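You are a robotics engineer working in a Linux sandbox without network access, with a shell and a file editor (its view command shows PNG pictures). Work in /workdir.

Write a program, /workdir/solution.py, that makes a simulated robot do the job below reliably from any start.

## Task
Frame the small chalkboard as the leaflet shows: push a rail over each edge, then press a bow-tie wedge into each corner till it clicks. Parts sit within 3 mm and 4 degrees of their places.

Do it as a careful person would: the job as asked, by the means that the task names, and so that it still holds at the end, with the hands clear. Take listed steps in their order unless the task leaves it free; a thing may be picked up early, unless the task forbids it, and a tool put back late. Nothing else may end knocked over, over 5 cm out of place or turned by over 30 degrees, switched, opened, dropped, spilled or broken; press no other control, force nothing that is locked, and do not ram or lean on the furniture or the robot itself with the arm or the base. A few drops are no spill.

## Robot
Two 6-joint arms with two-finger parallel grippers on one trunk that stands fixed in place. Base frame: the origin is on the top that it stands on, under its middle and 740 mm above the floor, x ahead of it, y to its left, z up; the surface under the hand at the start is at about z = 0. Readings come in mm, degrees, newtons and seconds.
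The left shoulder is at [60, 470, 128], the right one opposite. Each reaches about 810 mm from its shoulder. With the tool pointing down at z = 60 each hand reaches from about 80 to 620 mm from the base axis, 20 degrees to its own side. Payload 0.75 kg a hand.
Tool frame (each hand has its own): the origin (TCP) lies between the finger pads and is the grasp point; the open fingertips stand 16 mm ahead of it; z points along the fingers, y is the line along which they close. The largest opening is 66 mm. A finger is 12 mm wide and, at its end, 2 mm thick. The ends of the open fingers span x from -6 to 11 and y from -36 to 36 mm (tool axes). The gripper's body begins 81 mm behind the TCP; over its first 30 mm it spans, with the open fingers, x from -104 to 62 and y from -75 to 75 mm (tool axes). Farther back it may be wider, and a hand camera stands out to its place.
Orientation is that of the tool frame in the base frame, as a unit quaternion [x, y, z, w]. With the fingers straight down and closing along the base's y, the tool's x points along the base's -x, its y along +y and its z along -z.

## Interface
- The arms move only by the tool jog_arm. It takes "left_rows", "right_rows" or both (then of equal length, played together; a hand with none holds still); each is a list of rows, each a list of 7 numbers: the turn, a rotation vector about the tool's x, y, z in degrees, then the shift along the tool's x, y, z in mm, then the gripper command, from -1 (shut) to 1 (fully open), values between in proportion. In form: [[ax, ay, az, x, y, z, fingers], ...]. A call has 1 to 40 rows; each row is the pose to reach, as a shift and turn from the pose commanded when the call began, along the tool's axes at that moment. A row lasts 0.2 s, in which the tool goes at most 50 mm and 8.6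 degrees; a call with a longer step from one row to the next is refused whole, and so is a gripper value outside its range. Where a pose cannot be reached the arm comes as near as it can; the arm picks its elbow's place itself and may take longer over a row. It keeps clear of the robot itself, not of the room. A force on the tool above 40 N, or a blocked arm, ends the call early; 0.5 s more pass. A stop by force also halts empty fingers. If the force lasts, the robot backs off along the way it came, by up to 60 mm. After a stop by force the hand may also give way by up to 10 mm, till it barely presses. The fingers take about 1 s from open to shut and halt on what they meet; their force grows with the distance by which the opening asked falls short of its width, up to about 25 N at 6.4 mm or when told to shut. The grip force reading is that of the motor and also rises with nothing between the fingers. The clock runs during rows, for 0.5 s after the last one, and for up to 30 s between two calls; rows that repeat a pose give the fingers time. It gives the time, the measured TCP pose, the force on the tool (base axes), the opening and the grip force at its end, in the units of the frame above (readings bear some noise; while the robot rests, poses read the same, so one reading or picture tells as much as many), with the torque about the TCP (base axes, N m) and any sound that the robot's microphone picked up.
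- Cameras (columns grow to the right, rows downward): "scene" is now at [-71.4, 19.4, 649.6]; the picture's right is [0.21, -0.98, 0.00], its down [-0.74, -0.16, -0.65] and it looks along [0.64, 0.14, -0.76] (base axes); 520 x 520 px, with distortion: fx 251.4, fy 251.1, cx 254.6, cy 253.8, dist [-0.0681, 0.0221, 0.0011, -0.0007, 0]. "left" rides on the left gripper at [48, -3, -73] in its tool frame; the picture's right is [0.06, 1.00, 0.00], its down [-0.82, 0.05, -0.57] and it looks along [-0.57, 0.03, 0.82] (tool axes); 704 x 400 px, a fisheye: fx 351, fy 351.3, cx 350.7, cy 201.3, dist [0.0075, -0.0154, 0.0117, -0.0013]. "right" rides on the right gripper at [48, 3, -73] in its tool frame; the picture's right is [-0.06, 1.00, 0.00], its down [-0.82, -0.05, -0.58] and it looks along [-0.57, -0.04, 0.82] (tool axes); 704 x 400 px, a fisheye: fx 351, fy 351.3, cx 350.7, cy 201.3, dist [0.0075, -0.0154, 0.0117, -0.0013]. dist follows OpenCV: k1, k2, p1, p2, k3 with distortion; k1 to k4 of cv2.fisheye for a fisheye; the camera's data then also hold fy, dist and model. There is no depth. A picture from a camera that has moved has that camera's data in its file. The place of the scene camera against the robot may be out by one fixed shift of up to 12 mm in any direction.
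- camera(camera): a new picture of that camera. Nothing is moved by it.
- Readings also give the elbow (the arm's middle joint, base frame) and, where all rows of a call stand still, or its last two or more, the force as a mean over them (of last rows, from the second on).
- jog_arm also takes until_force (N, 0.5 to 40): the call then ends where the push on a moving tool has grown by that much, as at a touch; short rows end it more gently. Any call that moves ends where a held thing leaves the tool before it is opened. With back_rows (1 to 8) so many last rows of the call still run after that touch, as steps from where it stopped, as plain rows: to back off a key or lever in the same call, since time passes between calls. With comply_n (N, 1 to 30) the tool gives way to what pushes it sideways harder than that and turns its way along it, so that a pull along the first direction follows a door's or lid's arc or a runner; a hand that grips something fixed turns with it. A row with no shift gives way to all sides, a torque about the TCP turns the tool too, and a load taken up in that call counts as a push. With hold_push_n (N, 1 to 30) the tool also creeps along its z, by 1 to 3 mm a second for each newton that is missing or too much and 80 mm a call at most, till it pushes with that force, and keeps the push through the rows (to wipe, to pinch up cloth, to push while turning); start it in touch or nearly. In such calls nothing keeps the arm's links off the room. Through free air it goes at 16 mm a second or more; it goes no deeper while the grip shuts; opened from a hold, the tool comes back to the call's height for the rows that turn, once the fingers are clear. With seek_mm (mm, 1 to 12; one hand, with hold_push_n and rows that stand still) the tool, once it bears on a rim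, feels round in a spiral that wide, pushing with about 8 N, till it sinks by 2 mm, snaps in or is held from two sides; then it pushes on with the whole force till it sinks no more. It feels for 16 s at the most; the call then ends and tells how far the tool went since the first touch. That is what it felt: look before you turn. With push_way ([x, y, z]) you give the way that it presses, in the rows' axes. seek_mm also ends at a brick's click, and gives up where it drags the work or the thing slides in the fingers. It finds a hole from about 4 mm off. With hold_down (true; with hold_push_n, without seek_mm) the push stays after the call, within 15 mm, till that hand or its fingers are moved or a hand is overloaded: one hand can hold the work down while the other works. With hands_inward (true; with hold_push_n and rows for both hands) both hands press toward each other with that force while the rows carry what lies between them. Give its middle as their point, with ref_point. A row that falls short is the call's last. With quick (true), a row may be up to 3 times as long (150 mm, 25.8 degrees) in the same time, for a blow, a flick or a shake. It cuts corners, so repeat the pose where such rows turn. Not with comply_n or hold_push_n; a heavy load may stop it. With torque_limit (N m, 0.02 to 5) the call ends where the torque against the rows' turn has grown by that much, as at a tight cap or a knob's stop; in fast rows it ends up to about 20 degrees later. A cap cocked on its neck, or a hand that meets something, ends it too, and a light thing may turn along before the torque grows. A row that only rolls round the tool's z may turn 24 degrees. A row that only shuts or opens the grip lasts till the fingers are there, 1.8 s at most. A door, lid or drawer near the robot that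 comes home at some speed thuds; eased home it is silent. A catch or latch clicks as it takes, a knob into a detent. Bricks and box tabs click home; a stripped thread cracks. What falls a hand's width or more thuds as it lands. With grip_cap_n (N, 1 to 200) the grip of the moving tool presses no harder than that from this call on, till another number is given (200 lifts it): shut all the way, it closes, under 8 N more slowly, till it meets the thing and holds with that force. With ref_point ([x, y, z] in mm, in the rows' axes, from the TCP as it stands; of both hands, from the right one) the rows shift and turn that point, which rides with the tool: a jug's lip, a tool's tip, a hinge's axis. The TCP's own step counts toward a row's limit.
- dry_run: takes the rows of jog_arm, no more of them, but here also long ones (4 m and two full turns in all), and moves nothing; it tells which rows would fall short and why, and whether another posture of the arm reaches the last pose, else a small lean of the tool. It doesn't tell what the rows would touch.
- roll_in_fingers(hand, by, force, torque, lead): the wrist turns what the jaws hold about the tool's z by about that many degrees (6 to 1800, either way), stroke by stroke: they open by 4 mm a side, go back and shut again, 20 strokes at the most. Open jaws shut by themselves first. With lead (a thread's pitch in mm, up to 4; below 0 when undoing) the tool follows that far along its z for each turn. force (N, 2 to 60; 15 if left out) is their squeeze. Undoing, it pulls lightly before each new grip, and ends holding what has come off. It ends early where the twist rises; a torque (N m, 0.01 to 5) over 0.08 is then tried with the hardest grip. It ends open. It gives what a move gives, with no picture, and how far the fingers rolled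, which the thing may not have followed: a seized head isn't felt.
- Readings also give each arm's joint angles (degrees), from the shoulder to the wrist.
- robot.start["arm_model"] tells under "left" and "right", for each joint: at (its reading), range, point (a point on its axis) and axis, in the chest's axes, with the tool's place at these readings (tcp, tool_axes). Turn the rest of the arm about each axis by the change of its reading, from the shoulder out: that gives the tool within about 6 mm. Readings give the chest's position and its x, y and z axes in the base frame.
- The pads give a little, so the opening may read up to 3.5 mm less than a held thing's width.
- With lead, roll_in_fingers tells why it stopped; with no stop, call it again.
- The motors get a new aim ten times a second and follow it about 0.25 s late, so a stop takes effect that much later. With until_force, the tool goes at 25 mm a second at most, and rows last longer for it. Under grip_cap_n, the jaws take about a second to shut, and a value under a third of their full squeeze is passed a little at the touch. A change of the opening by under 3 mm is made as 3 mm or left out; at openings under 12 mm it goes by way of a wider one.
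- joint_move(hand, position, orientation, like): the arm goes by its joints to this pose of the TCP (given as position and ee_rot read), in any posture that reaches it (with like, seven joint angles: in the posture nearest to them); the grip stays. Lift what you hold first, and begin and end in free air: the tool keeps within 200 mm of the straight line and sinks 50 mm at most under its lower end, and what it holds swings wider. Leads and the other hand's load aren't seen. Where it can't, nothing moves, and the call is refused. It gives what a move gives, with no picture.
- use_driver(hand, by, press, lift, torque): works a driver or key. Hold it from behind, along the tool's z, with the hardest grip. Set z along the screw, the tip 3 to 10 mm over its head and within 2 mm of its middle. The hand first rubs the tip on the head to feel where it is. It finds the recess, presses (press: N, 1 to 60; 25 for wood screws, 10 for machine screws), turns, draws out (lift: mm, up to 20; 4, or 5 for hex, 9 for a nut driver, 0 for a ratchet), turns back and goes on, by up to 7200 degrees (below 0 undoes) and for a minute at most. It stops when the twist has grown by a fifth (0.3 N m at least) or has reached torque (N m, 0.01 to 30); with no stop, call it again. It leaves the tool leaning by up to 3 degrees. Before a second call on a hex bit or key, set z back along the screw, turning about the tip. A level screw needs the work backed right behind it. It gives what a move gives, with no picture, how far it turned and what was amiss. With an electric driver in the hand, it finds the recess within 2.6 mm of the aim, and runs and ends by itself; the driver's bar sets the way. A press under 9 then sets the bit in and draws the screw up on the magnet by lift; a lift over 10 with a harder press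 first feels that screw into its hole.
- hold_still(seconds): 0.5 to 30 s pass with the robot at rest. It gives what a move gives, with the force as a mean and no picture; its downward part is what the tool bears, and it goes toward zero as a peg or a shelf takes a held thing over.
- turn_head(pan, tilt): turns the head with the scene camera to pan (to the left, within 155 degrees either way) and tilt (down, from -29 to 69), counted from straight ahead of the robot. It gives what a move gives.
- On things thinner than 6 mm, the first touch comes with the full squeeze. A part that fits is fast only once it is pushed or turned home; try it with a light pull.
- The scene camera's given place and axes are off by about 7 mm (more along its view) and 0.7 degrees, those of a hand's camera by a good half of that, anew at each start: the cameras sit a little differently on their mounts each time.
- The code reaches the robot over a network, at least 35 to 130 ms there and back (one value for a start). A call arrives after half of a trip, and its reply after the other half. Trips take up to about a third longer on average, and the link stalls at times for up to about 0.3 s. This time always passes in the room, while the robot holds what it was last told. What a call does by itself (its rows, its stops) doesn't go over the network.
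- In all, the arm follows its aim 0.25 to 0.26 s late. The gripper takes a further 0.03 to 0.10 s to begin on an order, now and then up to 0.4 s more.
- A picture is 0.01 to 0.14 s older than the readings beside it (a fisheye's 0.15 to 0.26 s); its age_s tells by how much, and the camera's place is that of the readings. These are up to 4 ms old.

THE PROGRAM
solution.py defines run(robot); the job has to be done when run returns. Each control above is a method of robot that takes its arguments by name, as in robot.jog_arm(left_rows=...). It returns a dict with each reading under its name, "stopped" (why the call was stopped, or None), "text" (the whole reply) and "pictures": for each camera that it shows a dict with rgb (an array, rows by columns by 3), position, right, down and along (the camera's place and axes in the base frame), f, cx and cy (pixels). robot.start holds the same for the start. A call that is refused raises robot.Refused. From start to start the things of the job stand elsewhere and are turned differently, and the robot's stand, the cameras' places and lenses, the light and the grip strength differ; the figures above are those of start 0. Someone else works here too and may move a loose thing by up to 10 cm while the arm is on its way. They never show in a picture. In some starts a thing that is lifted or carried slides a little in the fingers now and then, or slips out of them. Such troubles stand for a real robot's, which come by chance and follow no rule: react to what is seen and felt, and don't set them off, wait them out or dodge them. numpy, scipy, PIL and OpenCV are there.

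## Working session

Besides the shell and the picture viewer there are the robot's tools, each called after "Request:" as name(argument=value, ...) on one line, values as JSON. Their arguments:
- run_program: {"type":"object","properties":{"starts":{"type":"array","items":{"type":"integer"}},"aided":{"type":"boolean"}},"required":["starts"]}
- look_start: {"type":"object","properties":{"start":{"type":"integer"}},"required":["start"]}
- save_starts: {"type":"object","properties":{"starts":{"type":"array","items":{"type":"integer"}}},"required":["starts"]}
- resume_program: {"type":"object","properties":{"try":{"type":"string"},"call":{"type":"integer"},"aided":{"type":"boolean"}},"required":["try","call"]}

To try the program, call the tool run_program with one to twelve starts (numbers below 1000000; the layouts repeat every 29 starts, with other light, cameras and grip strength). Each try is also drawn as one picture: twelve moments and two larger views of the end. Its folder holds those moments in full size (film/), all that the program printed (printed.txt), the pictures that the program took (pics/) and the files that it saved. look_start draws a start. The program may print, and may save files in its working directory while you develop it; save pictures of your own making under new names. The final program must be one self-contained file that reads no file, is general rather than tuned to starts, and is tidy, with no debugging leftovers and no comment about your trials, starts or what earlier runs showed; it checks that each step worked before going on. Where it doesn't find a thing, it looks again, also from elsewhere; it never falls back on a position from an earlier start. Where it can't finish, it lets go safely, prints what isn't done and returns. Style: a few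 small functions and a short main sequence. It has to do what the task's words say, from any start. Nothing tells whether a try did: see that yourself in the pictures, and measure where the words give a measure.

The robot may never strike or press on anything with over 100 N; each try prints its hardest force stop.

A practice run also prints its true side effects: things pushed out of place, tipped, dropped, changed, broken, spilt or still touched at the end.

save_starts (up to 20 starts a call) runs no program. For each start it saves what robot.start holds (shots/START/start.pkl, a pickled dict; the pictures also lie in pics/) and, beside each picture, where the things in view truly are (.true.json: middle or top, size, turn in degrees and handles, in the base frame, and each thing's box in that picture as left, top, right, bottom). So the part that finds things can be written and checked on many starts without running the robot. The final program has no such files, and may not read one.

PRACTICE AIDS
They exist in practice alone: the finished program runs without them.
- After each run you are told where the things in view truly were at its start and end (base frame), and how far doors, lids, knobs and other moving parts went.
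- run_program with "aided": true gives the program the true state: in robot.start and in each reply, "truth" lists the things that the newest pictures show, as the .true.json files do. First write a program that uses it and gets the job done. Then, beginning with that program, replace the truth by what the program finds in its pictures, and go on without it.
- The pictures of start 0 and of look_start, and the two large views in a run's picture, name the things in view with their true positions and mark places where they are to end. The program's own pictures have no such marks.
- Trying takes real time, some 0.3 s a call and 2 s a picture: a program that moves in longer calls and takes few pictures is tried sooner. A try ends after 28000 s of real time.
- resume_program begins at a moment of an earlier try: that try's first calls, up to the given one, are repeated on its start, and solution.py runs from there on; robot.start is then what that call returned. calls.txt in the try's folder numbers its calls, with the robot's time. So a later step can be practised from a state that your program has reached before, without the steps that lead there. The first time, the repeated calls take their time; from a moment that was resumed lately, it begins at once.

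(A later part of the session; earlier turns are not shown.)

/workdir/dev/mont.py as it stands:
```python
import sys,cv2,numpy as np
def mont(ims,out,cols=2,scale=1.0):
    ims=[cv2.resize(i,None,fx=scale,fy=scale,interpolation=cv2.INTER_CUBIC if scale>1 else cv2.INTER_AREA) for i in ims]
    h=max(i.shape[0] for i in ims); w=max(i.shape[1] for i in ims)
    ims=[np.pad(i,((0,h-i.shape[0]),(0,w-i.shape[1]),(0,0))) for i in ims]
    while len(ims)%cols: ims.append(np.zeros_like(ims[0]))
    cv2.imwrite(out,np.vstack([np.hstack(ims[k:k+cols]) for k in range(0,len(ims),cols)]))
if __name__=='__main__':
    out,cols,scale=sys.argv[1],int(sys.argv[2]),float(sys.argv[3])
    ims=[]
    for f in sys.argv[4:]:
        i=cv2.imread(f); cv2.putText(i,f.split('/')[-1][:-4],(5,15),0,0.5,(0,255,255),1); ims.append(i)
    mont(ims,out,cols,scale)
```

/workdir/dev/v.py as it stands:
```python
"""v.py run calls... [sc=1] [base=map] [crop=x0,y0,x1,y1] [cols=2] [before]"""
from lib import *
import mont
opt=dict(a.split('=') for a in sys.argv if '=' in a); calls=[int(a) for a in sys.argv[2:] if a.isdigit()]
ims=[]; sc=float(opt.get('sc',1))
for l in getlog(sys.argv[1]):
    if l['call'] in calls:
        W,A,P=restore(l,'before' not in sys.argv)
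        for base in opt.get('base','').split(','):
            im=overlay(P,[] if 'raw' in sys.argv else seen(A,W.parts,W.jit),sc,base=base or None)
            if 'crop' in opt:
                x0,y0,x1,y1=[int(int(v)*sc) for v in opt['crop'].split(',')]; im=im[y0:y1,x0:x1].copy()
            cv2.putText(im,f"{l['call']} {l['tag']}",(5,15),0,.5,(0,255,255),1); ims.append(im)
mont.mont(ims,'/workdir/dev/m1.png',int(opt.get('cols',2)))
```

```bash
cd /workdir; awk '$1>=424 && $1<=745' runs/039_start0/trace.txt | cut -c1-400 | grep -v "^... *measure"
```

```text
424      . move True z 93.4 miss [ 0.16  1.46 -2.57] [ 0.44 -0.12  0.09] F [-0.2  0.9 -1.3]
424  SNAP 424
424  fit_wedge  0
424    close_corner  0
428         gaps [0.93 0.71 0.3 ] [ 0.02 -0.37 -0.03] [ 0.93 -1.26  0.78] [-0.26 -1.43 -1.04] share 1.00
428    survey 
431      board 0.54 [6. 3.] -0.7
431     -> B[365.52 126.03   0.74] R[274.38 124.62 -88.98] R[366.84  33.94   0.72] R[457.35 127.34  90.75] R[ 363.93  217.79 -180.03] W[276.84  34.08 -44.16] W[ 234. -232.  168.] W[ 405. -247.    0.] W[200.73 -13.93  86.7 ] 0.5s
431    fetch  W[200.73 -13.93  86.7 ] ([456.67  37.2   45.74] [456.67  37.2  225.74]) 16 (left)
431      easiest <28> W[200.73 -13.93  86.7 ] 16
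433       -> (left [-0.   -1.35 23.19]y-90l10s0 [456.67  37.2   45.74]) 0.0s
435      look left W[200.73 -13.93  86.7 ]
436       -> True 0.2s
436      grasp left [200.76 -13.2   23.19] y-1l10s0 28
437        . move True z 43.2 miss [ 0.3   0.62 -0.37] [ 0.25 -0.2   0.21] F [-0.6  2.6 -1.5]
438        . move True z 23.2 miss [-0.19 -0.65  0.41] [ 0.05 -0.05  0.04] F [-0.1 -1.8  2.6]
442      load [0.96 0.82] [-0.63 -0.03  1.31  0.03 -0.06 -0.07] w 27.0
442    insert left 0 [456.67  37.2   45.74]
442      carry left [456.67  37.2   45.74] 22
444        load [0.82 0.79] [ 0.01  0.01  0.21  0.03 -0.02 -0.06] w 27.0
444         gaps [ 0.34 -0.06  0.11] [-0.15 -0.32 -0.04] [ 1.33 -1.2   0.9 ] [-1.06 -1.07 -0.97] share 1.00
445      . move True z 55.4 miss [-1.02 -0.62 -0.03] [-0.2   0.05 -0.19] F [ 3.1 -4.   0.2]
445      sink left [ 6.02  0.   22.72] [456.22  37.4   20.6 ] 1.30
448        . lined up 3 [0.3 -0.0 34.1]
451        . lined up 2 [0.1 0.2 29.5]
454        . lined up 1 [-0.2 -0.3 26.5]
459        . bow [0.8 -0.3 33.0] F0 [-0.0 0.4 29.3] F0 [0.1 1.0 27.9] F-1 [-0.1 -0.5 26.6] F1 [0.3 -0.5 23.3] F-1 [0.5 -0.6 23.1] F0 [1.2 -1.4 21.7] F1 [0.7 -1.4 18.0] F0 n 8
460       -> 0.31 0.0s
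461      . move True z 93.2 miss [ 0.66 -0.03 -4.02] [ 0.31  0.41 -0.1 ] F [ 4.7 -5.2  0.9]
461      carry left [456.22  37.4   45.81] 22
463        load [1.02 1.  ] [-0.04  0.04 -0.05  0.03 -1.87 -0.06] w 27.0
463         gaps [ 1.11 -0.61  0.32] [ 0.21 -0.17 -0.36] [ 1.72 -0.69  1.  ] [-1.06 -1.07 -0.97] share 1.00
464      . move True z 55.2 miss [ 0.38 -0.83  4.81] [-0.6  -0.37 -0.12] F [-4.3  4.6 -1.3]
464      sink left [ 5.8   0.04 22.65] [455.98  37.5   20.6 ] 1.30
465        . lined up 1 [-0.1 0.3 38.7]
470        . lined up 4 [-0.3 0.2 32.3]
474        . lined up 1 [0.3 0.2 30.1]
476        . lined up 1 [-0.6 -0.0 28.5]
482        . bow [0.6 -0.1 38.2] F-0 [-0.2 0.3 32.4] F1 [-0.1 0.2 32.4] F-0 [0.2 0.6 30.1] F-1 [0.4 0.3 29.9] F1 [-0.3 0.4 26.9] F1 [0.1 -0.1 25.7] F2 [0.7 -0.2 24.4] F1 [0.8 -0.1 23.8] F2 [0.4 -0.3 20.7] F0 [0.3 -0.6 19.2] F0 n 11
483       -> -5.43 0.1s
484      . move True z 99.0 miss [ 0.46  0.28 -3.87] [ 0.45  0.34 -0.18] F [-3.8  5.3 -2.1]
484      carry left [455.98  37.5   45.76] 22
486        load [0.89 0.83] [-0.01  0.01  0.13  0.02 -0.66 -0.04] w 27.0
486         gaps [ 1.38 -0.52  0.28] [ 0.19 -0.22 -0.18] [ 1.82 -1.03  0.86] [-1.05 -1.07 -0.97] share 1.00
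487      . move True z 55.2 miss [ 1.05 -0.73  4.83] [-0.19 -0.3  -0.08] F [ 1.1 -0.5  1.1]
487      sink left [ 5.71 -0.01 22.68] [455.72  37.77  20.6 ] 1.30
488        . lined up 1 [-0.3 0.1 36.6]
499        . lined up 5 [-0.2 0.3 23.0]
504        . bow [0.1 -0.1 36.6] F1 [-0.0 0.2 35.4] F1 [-0.3 0.3 31.5] F0 [-0.2 0.2 31.3] F1 [-0.1 0.3 29.6] F2 [1.0 -0.5 29.1] F2 [0.0 0.0 21.8] F2 [0.3 -0.2 20.8] F2 [0.6 0.2 20.3] F2 [0.7 0.2 20.5] F8 s[1.5 -1.2 19.1] F3 n 11
505       -> -1.07 0.1s
506      . move True z 94.6 miss [-0.29  0.58 -2.99] [ 0.28  0.52 -0.  ] F [-2.1  3.6 -2. ]
506      carry left [455.72  37.77  45.71] 22
508        load [0.91 0.84] [-0.03  0.01  0.02  0.01 -0.1  -0.03] w 27.0
508         gaps [ 1.34 -1.4   0.46] [-0.89  0.21 -0.52] [ 1.31 -2.23  1.02] [-1.05 -1.07 -0.97] share 1.00
509      . move True z 55.0 miss [-0.93  0.3   4.05] [-0.31 -0.    0.14] F [-5.3  7.1 -1.4]
509      sink left [ 5.66  0.01 22.58] [456.56  38.39  20.6 ] 1.30
510        . lined up 1 [-0.2 -0.1 37.7]
512        . lined up 1 [0.4 0.0 35.7]
516        . lined up 2 [-0.2 0.2 32.5]
522        . lined up 5 [-0.1 0.1 27.9]
529        . bow [0.2 -0.5 37.7] F1 [0.5 0.0 35.5] F0 [0.8 -0.3 34.7] F2 [0.4 -0.5 32.3] F2 [0.4 0.0 26.3] F2 [0.4 0.3 25.9] F-1 [-0.4 1.0 24.2] F2 [-1.2 1.2 21.8] F0 [-0.6 0.2 20.6] F7 s[-1.4 0.5 20.1] F-2 [-0.9 0.1 18.5] F5 n 11
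530       -> 0.36 0.1s
531      . move True z 93.1 miss [ 0.42 -0.52 -1.35] [ 0.02  0.12 -0.11] F [ 5.1 -4.9  0.7]
531      carry left [456.56  38.39  45.7 ] 22
533        load [0.89 0.84] [-0.03  0.05  0.14  0.02 -0.1   0.  ] w 27.0
533         gaps [ 1.88 -0.16 -0.05] [-0.38  0.24  0.46] [ 1.91 -2.65  0.55] [-1.05 -1.07 -0.96] share 1.00
534      . move True z 54.9 miss [ 0.71 -0.37  3.9 ] [-0.32 -0.33 -0.01] F [-2.4  3.5 -0.6]
534      sink left [ 5.59  0.05 22.55] [455.82  38.58  20.6 ] 1.30
537        . lined up 3 [-0.0 -0.2 36.2]
539        . lined up 1 [-0.0 0.0 31.5]
551        . bow [-0.1 0.1 31.1] F2 [0.1 0.1 28.9] F2 [-0.7 0.3 26.7] F1 [-0.5 0.6 26.4] F3 [-0.7 0.8 22.1] F1 [-1.1 1.1 20.6] F-0 [-1.1 1.1 20.6] F2 [-1.0 1.0 20.5] F5 [-0.8 0.7 20.5] F3 [-0.7 0.7 20.4] F8 s[0.5 -0.5 19.8] F8 s[0.8 -0.8 18.8] F6 n 13
552       -> -0.62 0.1s
553      . move True z 94.0 miss [ 0.7  -0.04 -4.72] [ 0.28  0.13 -0.15] F [ 6.9 -7.1  1.9]
553      !! insert Trouble('a wedge does not go into its socket')
553    !! fit_wedge Trouble('a wedge does not go into its socket')
553  let_go right
553  let_go left
555    set_down left [201.25 -13.64  23.18] y-0l10s0
556      . move True z 50.2 miss [-1.23  2.67 -0.64] [ 0.2  -0.25  0.13] F [-0.1  2.2 -0.6]
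557      . move True z 50.2 miss [-0.8   0.79  0.94] [-0.06  0.11  0.08] F [ 0.3  4.3 -1.4]
558      . move True z 22.2 miss [ 0.46 -0.12  1.52] [ 0.22 -0.21  0.12] F [-0.8  1.  12.5]
558      release left
562  recover 
562    locate left W[200.23 -13.56  89.72]
573     -> ([[0.02, -0.99, -0.11], [1.0, 0.02, 0.03], [-0.03, -0.11, 0.99]], array([200.27, -14.05,  -0.36])) 1.2s
573  fit_wedge  0
573    close_corner  0
577         gaps [ 0.24 -0.06 -0.57] [-0.53  0.08  1.04] [-0.6  -2.88 -0.45] [-0.06 -1.03 -0.02] share 1.00
577    survey 
580      board 0.54 [9. 3.] -0.8
580     -> B[364.11 126.58   0.84] R[272.49 124.29 -89.15] R[365.72  34.78   1.42] R[457.47 129.35  90.38] R[ 362.42  218.38 -179.17] W[276.7   34.13 -44.12] W[ 234. -232.  168.] W[200.26 -14.05  88.8 ] W[ 405. -247.    0.] 0.6s
580    fetch  W[200.26 -14.05  88.8 ] ([455.86  39.18  45.9 ] [455.86  39.18 225.9 ]) 16 (left)
580      easiest <28> W[200.26 -14.05  88.8 ] 16
582       -> (left [-0.   -1.35 23.19]y-90l10s0 [455.86  39.18  45.9 ]) 0.0s
584      look left W[200.26 -14.05  88.8 ]
585       -> True 0.2s
585      grasp left [200.68 -13.68  23.19] y-0l10s0 28
586        . move True z 43.2 miss [ 0.48  0.75 -1.35] [ 0.14 -0.44  0.09] F [-0.1  0.9 -0.6]
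587        . move True z 23.2 miss [ 0.63  0.15 -0.14] [ 0.14 -0.16  0.26] F [ 0.4 -2.1  2.6]
591      load [0.93 0.67] [-0.61 -0.05  1.22  0.03 -0.02 -0.08] w 27.0
591    insert left 0 [455.86  39.18  45.9 ]
591      carry left [455.86  39.18  45.9 ] 22
593        load [0.89 0.88] [ 0.02  0.03  0.2   0.02 -0.03 -0.04] w 27.0
593         gaps [ 0.19 -0.01 -0.38] [-0.51  0.02  0.77] [-0.2  -2.15 -0.24] [-0.4  -0.68 -0.15] share 1.00
594      . move True z 54.7 miss [-0.49  0.5   2.48] [-0.21  0.04  0.17] F [-1.5  1.1  0.1]
594      sink left [ 6.7   0.02 21.86] [455.65  38.91  20.6 ] 1.30
598        . lined up 4 [0.2 -0.1 37.2]
601        . lined up 2 [-0.3 -0.0 33.5]
606        . lined up 1 [-0.1 -0.1 26.2]
610        . bow [0.9 -1.0 37.3] F0 [-0.3 0.1 33.3] F0 [-0.0 -0.3 33.1] F2 [-0.3 -0.3 30.3] F2 [-0.7 0.3 27.3] F-0 [-0.1 -0.1 26.0] F0 [0.1 -0.3 25.4] F2 [0.2 -0.2 20.8] F2 [0.3 -0.8 18.6] F7 n 9
611       -> 0.84 0.0s
611      release left 13
613    press  W[455.34  38.35  46.09]
615      . move True z 85.7 miss [0.93 0.11 0.61] [-0.21 -0.02 -0.11] F [ 4.1 -5.6  1.3]
616      look left W[455.34  38.35  46.09]
617       -> True 0.2s
619      . move True z 55.2 miss [ 0.71 -0.93  2.3 ] [-0.15 -0.11  0.15] F [ 2.8 -5.1  1.1]
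643        # stopped in row 3 (left hand): the force on the tool passed its limit at 43 N (the readings []
643      . bow [1.4 -2.0 28.7] F25 [1.6 -2.1 28.8] F20 [1.6 -2.2 28.7] F22 [1.7 -1.9 28.7] F23 [1.8 -2.1 28.6] F31 [1.9 -2.2 28.6] F28 [1.9 -2.3 28.6] F26 [2.0 -2.4 28.5] F30 [1.9 -2.6 28.7] F31 [2.0 -2.7 28.7] F30 [2.1 -3.0 28.6] F39 [2.5 -2.8 28.5] F5 n 24
645      . move True z 100.2 miss [0.22 0.31 4.51] [-0.23 -0.14 -0.08] F [-3.4  4.1 -2.5]
645      !! press Trouble('a wedge did not click')
645    !! fit_wedge Trouble('a wedge did not click')
645  let_go right
645  let_go left
647  recover 
647    locate left W[457.85  36.75  46.72]
657     -> ([[0.76, -0.64, 0.07], [0.6, 0.75, 0.28], [-0.23, -0.17, 0.96]], array([457.66,  34.8 ,  17.38])) 1.2s
657    lay_flat left W[457.92  36.72  46.72] y-142l14s-10 [457.66  34.8   17.38]
697      !! lay_flat Trouble('a fallen part is out of reach')
697    !! recover Trouble('a fallen part is out of reach')
697  let_go right
697  let_go left
698  recover 
698    locate left W[457.92  36.72  46.72]
708     -> ([[0.73, -0.68, 0.05], [0.68, 0.73, 0.09], [-0.1, -0.03, 0.99]], array([458.23,  35.75,  16.37])) 1.3s
708  fit_wedge  0
708    press  W[458.23  35.75  43.04]
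710      . move True z 85.7 miss [0.13 1.35 0.3 ] [ 0.12 -0.01 -0.14] F [-4.8  5.6 -1.6]
711      look left W[458.23  35.75  43.04]
712       -> True 0.2s
714      . move True z 55.2 miss [ 1.1  -0.01 -1.06] [ 0.07 -0.03  0.01] F [ 5.  -5.6  0.5]
716      . lined up 2 [0.1 0.2 34.2]
739        # stopped in row 3 (left hand): the force on the tool passed its limit at 40 N (the readings []
739      . bow [1.5 -1.8 28.7] F17 [1.5 -2.0 28.6] F26 [1.6 -2.1 28.6] F25 [1.8 -2.1 28.4] F22 [1.8 -2.2 28.3] F26 [1.9 -2.3 28.3] F24 [1.9 -2.4 28.2] F29 [1.9 -2.5 28.2] F28 [2.0 -2.6 28.1] F36 [1.8 -2.9 28.3] F32 [1.8 -3.1 28.3] F31 [2.2 -3.1 28.3] F6 n 23
741      . move True z 97.4 miss [0.56 0.85 5.29] [-0.35 -0.46 -0.03] F [ 1.9 -3.2  0.8]
741      !! press Trouble('a wedge did not click')
741    !! fit_wedge Trouble('a wedge did not click')
741  let_go right
741  let_go left
743  recover 
743    locate left W[459.48  35.4   45.77]
```

```bash
cd /workdir/dev; python v.py 39/4 612 642 683 sc=3 crop=250,130,470,330 cols=3; ls ../runs/039_start4/film | head -30
```

```text
00_0s.png
01_50s.png
02_105s.png
03_160s.png
04_265s.png
05_411s.png
06_656s.png
07_768s.png
08_935s.png
09_1124s.png
10_1345s.png
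11_1617s.png
```

View /workdir/dev/m1.png

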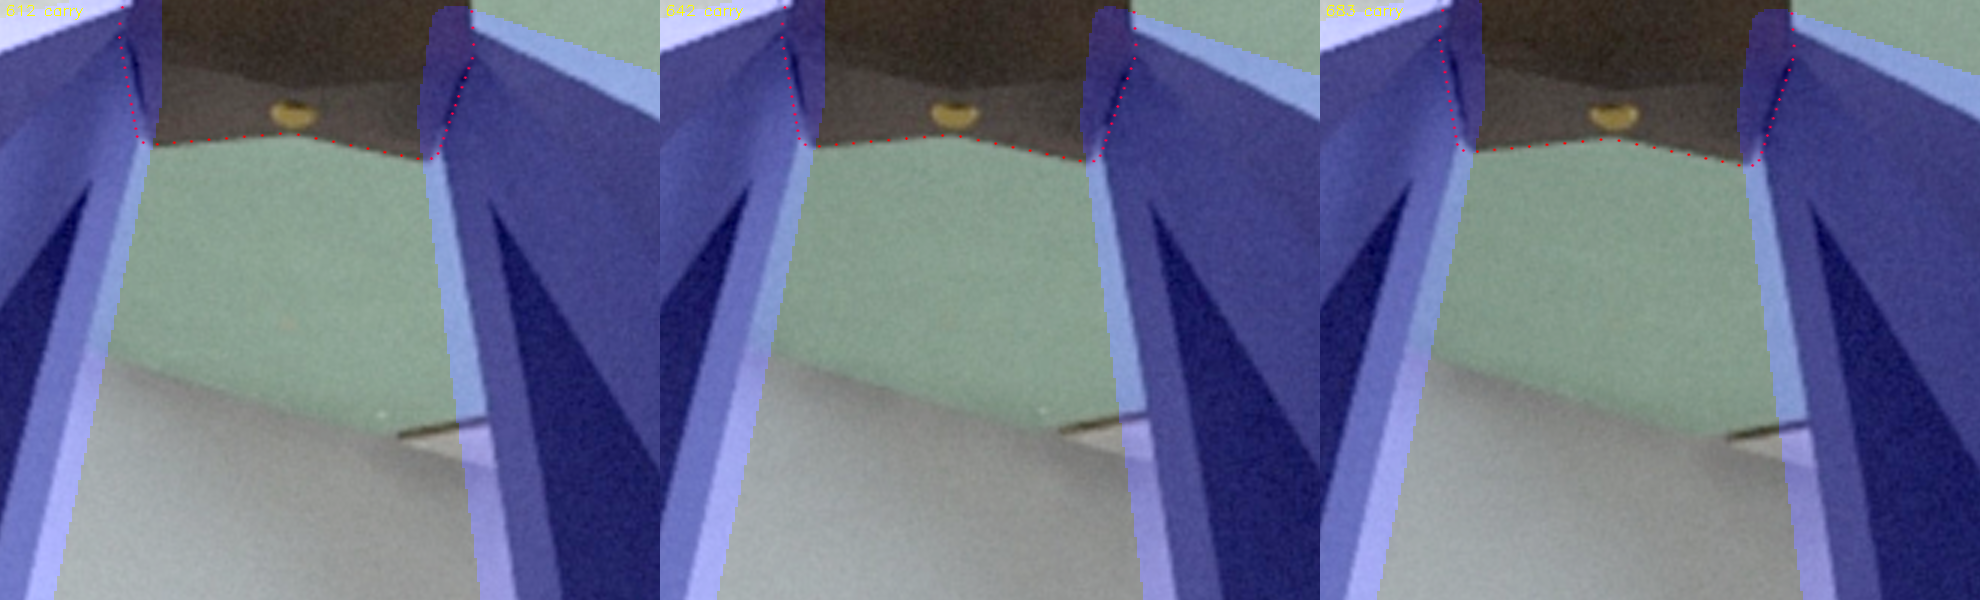

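```bash
cd /workdir/dev; python v.py 39/4 612 642 683 sc=3 crop=240,0,460,200 cols=3
```

```text
(no output)
```

View /workdir/dev/m1.png

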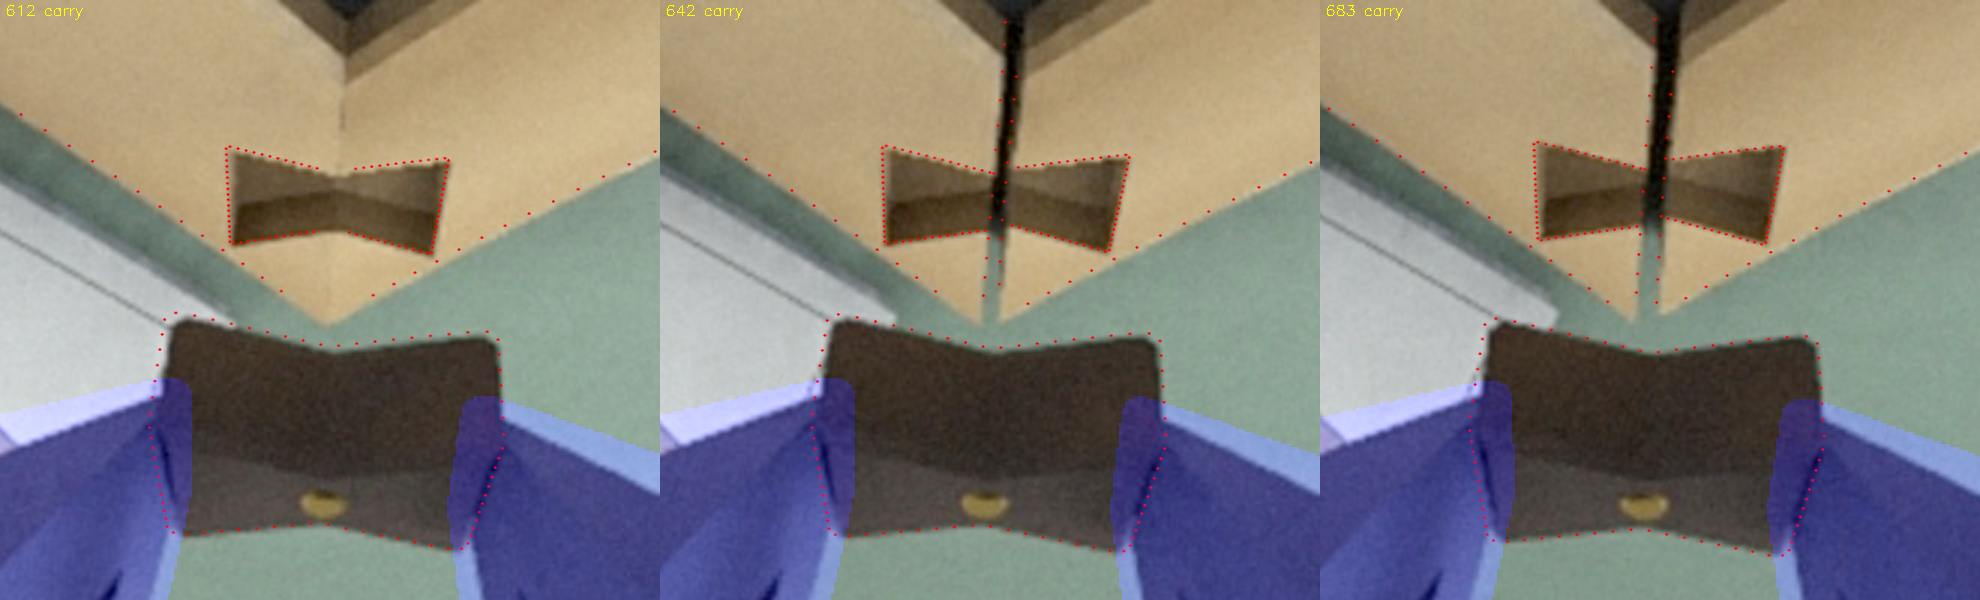

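```bash
cd /workdir; awk '$1>=108 && $1<=160' runs/039_start4/trace.txt | cut -c1-260; echo; awk '$1>=391 && $1<=470' runs/039_start6/trace.txt | cut -c1-250
```

```text
108      look right R[365.27  16.76   0.03]
109        measure True [0.9  0.99] R[364.6   16.58   0.02] jit 0.13 0.06
109       -> True 0.1s
109    steer  R[364.6   16.58   0.02] 0 
110      . move True z 260.0 miss [-1.91 -0.89 -0.86] [ 0.57  0.34 -0.09] F [-0.8 -0.5 -0.4]
112      . move True z 80.4 miss [ 1.93 -1.29  3.49] [-0.25 -0.52  0.08] F [ 4.6 -6.6  1.8]
113      look left R[364.6   16.58   0.02]
114        measure True [0.98 0.98] R[363.99  17.3    0.09] jit 0.13 0.09 [2.68 0.11 0.27] [ -0.38 -16.01   0.38]
114       -> True 0.1s
114      grasp left [359.99  17.3   30.4 ] y-180l0s0 36
115        . move True z 50.4 miss [-0.68  0.19  3.7 ] [-0.18  0.14 -0.11] F [-4.   6.6 -2.6]
116        . move True z 30.4 miss [ 2.66 -1.21  2.34] [-0.1  -0.42  0.08] F [ 2.6 -1.5  2.9]
117        . move True z 30.4 miss [ 1.86 -0.92  0.64] [-0.1  -0.41 -0.17] F [ 0.8 -2.6  2.3]
120      measure True [0.97 0.98] R[363.9   16.13   0.02] jit 0.16 0.03 [2.87 0.21 0.2 ] [ -0.67 -17.46   0.25]
121      . move True z 31.2 miss [-0.75 -2.74  0.39] [-0.08 -0.09  0.02] F [ 5.  -9.2 -0.6]
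125      measure True [0.99 0.98] R[364.22  27.76  -0.31] jit 0.24 0.02 [2.9  0.32 0.27] [-0.44 -5.71 -0.05]
126      . move True z 33.8 miss [-0.46 -3.5   0.2 ] [-0.11  0.   -0.06] F [ 5.5 -9.8  0.3]
130      measure True [0.99 1.  ] R[364.92  28.19  -0.38] jit 0.13 0.01 [2.79 0.47 0.39] [ 0.23 -5.27 -0.11]
131      . move True z 35.8 miss [ 0.01 -2.97  0.22] [-0.24 -0.11  0.1 ] F [ 4.8 -9.8 -0.5]
135      measure True [0.97 0.96] R[364.77  28.33  -0.28] jit 0.14 0.03 [2.88 0.36 0.38] [ 0.09 -5.12 -0.  ]
136      . move True z 37.7 miss [-0.44 -2.45 -0.25] [-0.24 -0.22 -0.04] F [ 6.3 -8.1  0.8]
140      measure False [0.36 0.  ] R[364.4   28.79  -0.18] jit 0.07 0.03 [2.88 0.36 0.38] [-0.29 -4.68  0.1 ]
141      . move True z 39.4 miss [-0.8  -1.46 -0.4 ] [-0.22  0.01 -0.04] F [ 4.6 -8.3  1.3]
145      measure False [0.38 0.  ] R[364.87  28.77  -0.3 ] jit 0.09 0.04 [2.88 0.36 0.38] [ 0.18 -4.69 -0.02]
146      . move True z 41.3 miss [-0.51 -1.11 -2.21] [ 0.22  0.   -0.04] F [ 6.5 -9.4  0. ]
152      . move True z 95.1 miss [ 0.31 -1.44 -1.49] [ 0.16  0.05 -0.06] F [-2.   1.9 -1.9]
152      look left R[365.87  29.64  -0.3 ]
153        measure False [0.49 0.  ] R[365.87  29.64  -0.3 ] jit 0.22 0.11 [2.88 0.36 0.38] [ 1.18 -3.81 -0.02]
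153        measure False [0.74 0.2 ] R[346.37  17.64  -0.3 ] jit 0.13 0.09 [2.88 0.36 0.38] [-18.26 -15.91  -0.02]
153        measure False [0.69 0.04] R[336.37  17.69  -0.3 ] jit 0.12 0.08 [2.88 0.36 0.38] [-28.26 -15.91  -0.02]
153        measure True [0.92 0.76] R[364.23  17.56  -0.46] jit 0.14 0.08 [ 2.24 -0.28  0.47] [ -0.01 -15.1    0.01]
153       -> False 0.4s
153    !! fit_rail Trouble('a rail did not go over its edge')
153  let_go right
153  let_go left
154  fit_rail  0
154    steer  R[364.23  17.56  -0.46] 0 
156      . move True z 80.4 miss [-0.69 -0.35 -1.74] [ 0.49 -0.31 -0.11] F [ 4.8 -6.8  1.7]
157      look left R[364.23  17.56  -0.46]
158        measure False [0.48 0.  ] R[364.23  17.56  -0.46] jit 0.22 0.05 [ 2.24 -0.28  0.47] [ -0.01 -15.1    0.01]
158        !! look Trouble('a part is not where it was')
158      !! steer Trouble('a part is not where it was')
158    !! fit_rail Trouble('a part is not where it was')
158  let_go right
158  let_go left
159  fit_rail  0
159    lay_rail  0
159      survey 

391        measure True [0.92 0.9 ] R[ 247.81  220.75 -175.53] jit 0.09 0.03 [-5.   -6.47 -0.26] [-3.65 -3.49 -2.57] [-2.53 -0.53 -8.42] [-0.27  0.06  0.31]
391       -> True 0.1s
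391  SNAP 391
391  fit_wedge  270
391    close_corner  270
396         gaps [-4.49  1.88  2.52] [ 1.27 -9.2   5.73] [-12.19  -6.86  -8.72] [-1.18  9.08  0.48] share 0.93
396      steer  R[255.    33.07   1.46] -58 
398        . move True z 80.4 miss [ 0.92  0.44 -0.59] [ 0.09 -0.22  0.25] F [-0.2 -1.4  0.3]
399        look left R[255.    33.07   1.46]
400          measure True [0.81 0.82] R[255.63  32.47   1.4 ] jit 0.17 0.04 [-4.85 -7.05  0.06] [-5.39 -4.34 -2.72] [-3.82  0.13 -9.65] [0.89 0.18 0.48]
400         -> True 0.2s
400        grasp left [201.64  31.15  30.4 ] y1l0s0 36
401          . move True z 50.4 miss [-0.74  1.22  0.38] [ 0.06 -0.13 -0.21] F [-0.7  0.5 -0.7]
402          . move True z 30.4 miss [-0.48 -1.07  0.09] [ 0.15 -0.06 -0.26] F [ 0.  -0.8  2.8]
405        measure True [0.78 0.73] R[255.17  31.84   1.53] jit 0.41 0.02 [-4.69 -7.4  -0.01] [-5.86 -4.9  -2.58] [ -4.82  -0.36 -10.11] [1.   0.36 0.48]
406        . move True z 30.0 miss [-0.07  0.15  0.72] [-0.09 -0.13  0.29] F [-0.5  3.2 -1.8]
410        measure True [0.8  0.76] R[254.99  34.16   4.43] jit 0.27 0.02 [-4.64 -7.44 -0.03] [-5.87 -2.57  0.32] [-5.01  0.39 -9.91] [1.01 0.41 0.49]
413        . nudge [ 0.03 -0.51 -0.32] got [-0.2 -0.5  0.2] -0.11 lead [ 0.08 -0.13 -0.74] F [-0.7  1.8  0. ]
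414        measure True [0.79 0.79] R[254.8   33.66   4.34] jit 0.28 0.02 [-4.62 -7.41 -0.07] [-6.1  -3.04  0.23] [-5.28  1.32 -9.65] [1.01 0.43 0.5 ]
417        . move True z 80.9 miss [ 0.61  0.52 -3.52] [ 0.4   0.18 -0.  ] F [ 1.6 -3.6 -0.2]
417        look left R[254.8   33.66   4.34]
418          measure True [0.81 0.8 ] R[255.07  33.6    4.46] jit 0.09 0.07 [-4.45 -7.19  0.03] [-5.84 -3.11  0.34] [-5.27  2.14 -9.28] [1.1  0.68 0.61]
418         -> True 0.2s
422         gaps [-6.54  4.76 -0.26] [10.88 -2.41  3.15] [-2.68 11.2  -3.53] [-1.11  8.23  0.64] share 0.88
422      steer  R[155.43 126.77 -86.  ] 58 
424        . move True z 80.4 miss [-0.22 -0.38 -1.11] [ 0.01 -0.15  0.05] F [ 1.6 -1.9 -0.1]
425        look left R[155.43 126.77 -86.  ]
426          measure True [0.86 0.91] R[155.22 126.56 -86.1 ] jit 0.24 0.05 [-4.81 -6.76 -0.19] [-5.6  -2.93  0.25] [-8.26 10.1  -2.71] [-0.08 -0.74  0.54]
426         -> True 0.2s
426        grasp left [159.44  64.7   30.4 ] y-86l0s0 36
427          . move True z 50.4 miss [0.96 0.83 2.41] [-0.15 -0.19 -0.19] F [-0.2 -0.4 -0.5]
428          . move True z 30.4 miss [ 0.53 -0.19  1.24] [-0.19 -0.25  0.1 ] F [ 1.6 -0.4  2.8]
431        measure True [0.97 1.  ] R[155.58 126.17 -85.63] jit 0.32 0.05 [-4.41 -6.45  0.27] [-5.89 -3.03  0.28] [-8.3  10.19 -2.72] [-0.01 -0.71  0.53]
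432        . move True z 31.3 miss [ 0.41 -0.79  1.09] [-0.16  0.13 -0.08] F [-1.   6.2  0. ]
436        measure True [0.93 0.83] R[154.95 117.15 -86.07] jit 0.37 0.08 [ 4.54 -7.75 -0.17] [-5.95 -3.85  0.76] [-8.35 10.21 -2.73] [ 0.   -0.66  0.53]
439        . nudge [1.78 0.12 0.17] got [1.5  0.28 0.05] 0.48 lead [-0.35 -0.18 -0.06] F [-0.8 -0.6  0. ]
440        measure True [0.94 0.9 ] R[156.38 117.24 -85.64] jit 0.27 0.05 [ 4.54 -6.32  0.26] [-6.09 -4.02  0.84] [-8.36 10.23 -2.74] [ 0.01 -0.65  0.52]
443        . move True z 83.8 miss [ 1.03 -0.03 -0.32] [ 0.05 -0.06  0.08] F [-0.1 -0.8 -0.8]
443        look left R[156.38 117.24 -85.64]
444          measure True [0.83 1.  ] R[156.64 117.42 -85.47] jit 0.16 0.04 [ 4.39 -6.05  0.43] [-6.01 -3.91  0.87] [-7.96 10.07 -2.59] [-0.03 -0.72  0.54]
444         -> True 0.1s
448         gaps [-0.02  1.16 -0.35] [10.3  -0.75  3.1 ] [-2.29 12.48 -2.69] [-7.93  1.84 -0.06] share 0.94
448      steer  R[255.78  32.71   4.99] -58 
450        . move True z 80.4 miss [-0.68 -1.92  0.33] [-0.22 -0.02 -0.06] F [ 0.9 -3.4  0.6]
451        look left R[255.78  32.71   4.99]
452          measure True [0.83 0.7 ] R[255.44  32.44   4.93] jit 0.28 0.07 [ 4.57 -5.77  0.61] [-5.57 -4.2   0.83] [-9.77  9.6  -1.29] [0.62 0.16 0.5 ]
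452         -> True 0.2s
452        grasp left [201.64  27.8   30.4 ] y5l0s0 36
453          . move True z 50.4 miss [-0.37  1.13 -0.64] [-0.03 -0.02  0.05] F [-0.2  1.   0.8]
454          . move True z 30.4 miss [ 0.43 -0.39  1.23] [-0.05 -0.18  0.01] F [-0.5 -1.1  2.6]
457        measure True [0.88 0.88] R[255.13  32.06   5.09] jit 0.45 0.02 [ 4.58 -6.23  0.58] [-5.92 -4.54  0.98] [-9.92  9.91 -1.35] [0.82 0.25 0.48]
460        . nudge [ 0.59  0.02 -0.98] got [ 0.07 -0.93  0.1 ] -0.91 lead [-0.3   0.03 -0.61] F [-0.6 -2.1 -0.2]
461        measure True [0.86 0.89] R[255.1   31.05   4.17] jit 0.39 0.03 [ 4.63 -6.36  0.56] [-6.04 -5.53  0.07] [-9.83 10.21 -1.52] [0.86 0.24 0.5 ]
464        . nudge [ 0.49  0.96 -0.07] got [0.45 1.07 0.15] -0.33 lead [-0.24 -0.24 -0.14] F [-1.3  0.2  0. ]
465        measure True [0.82 0.88] R[255.43  31.98   3.89] jit 0.41 0.08 [ 4.35 -6.48  0.24] [-5.67 -4.62 -0.21] [-9.92 10.34 -1.55] [0.87 0.24 0.5 ]
468        . move True z 83.2 miss [ 1.19 -1.34 -1.8 ] [0.39 0.06 0.37] F [ 0.5 -2.4 -0.2]
468        look left R[255.43  31.98   3.89]
469          measure True [0.86 0.9 ] R[255.51  32.05   3.85] jit 0.11 0.02 [ 4.16 -6.26  0.3 ] [-5.58 -4.55 -0.26] [-9.87 10.15 -1.35] [0.88 0.38 0.5 ]
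469         -> True 0.2s
```

```bash
cd /workdir/dev; python v.py 39/4 125 135 140 145 153 158 sc=1 cols=2; awk '$1>=159 && $1<=166' ../runs/039_start4/trace.txt | cut -c1-300
```

```text
159  fit_rail  0
159    lay_rail  0
159      survey 
161        board 0.60 [ 9. -3.] 0.5
161       -> B[365.12 124.66  -0.47] R[272.82 123.17 -90.  ] R[315. -61.   0.] R[ 378. -121.  354.] R[444. 416. 165.] W[339. 509.  48.] W[279. 416.  36.] W[ 405. -229.   96.] W[ 174. -151.   48.] 2.4s
161      fetch  R[ 378. -121.  354.] ([364.25  18.66  -0.47]) 0 (left right)
161        easiest <14> R[ 378. -121.  354.] 0
163         -> (right [-1.34  0.   24.9 ]y0l20s0 [364.25  18.66  -0.47]) 0.0s
165        look right R[ 378. -121.  354.]
166          measure True [0.9 0.9] R[ 375.4  -117.56  354.67] jit 0.12 0.08
166         -> True 0.1s
166        grasp right [ 374.07 -117.44   24.9 ] y-5l20s0 36
```

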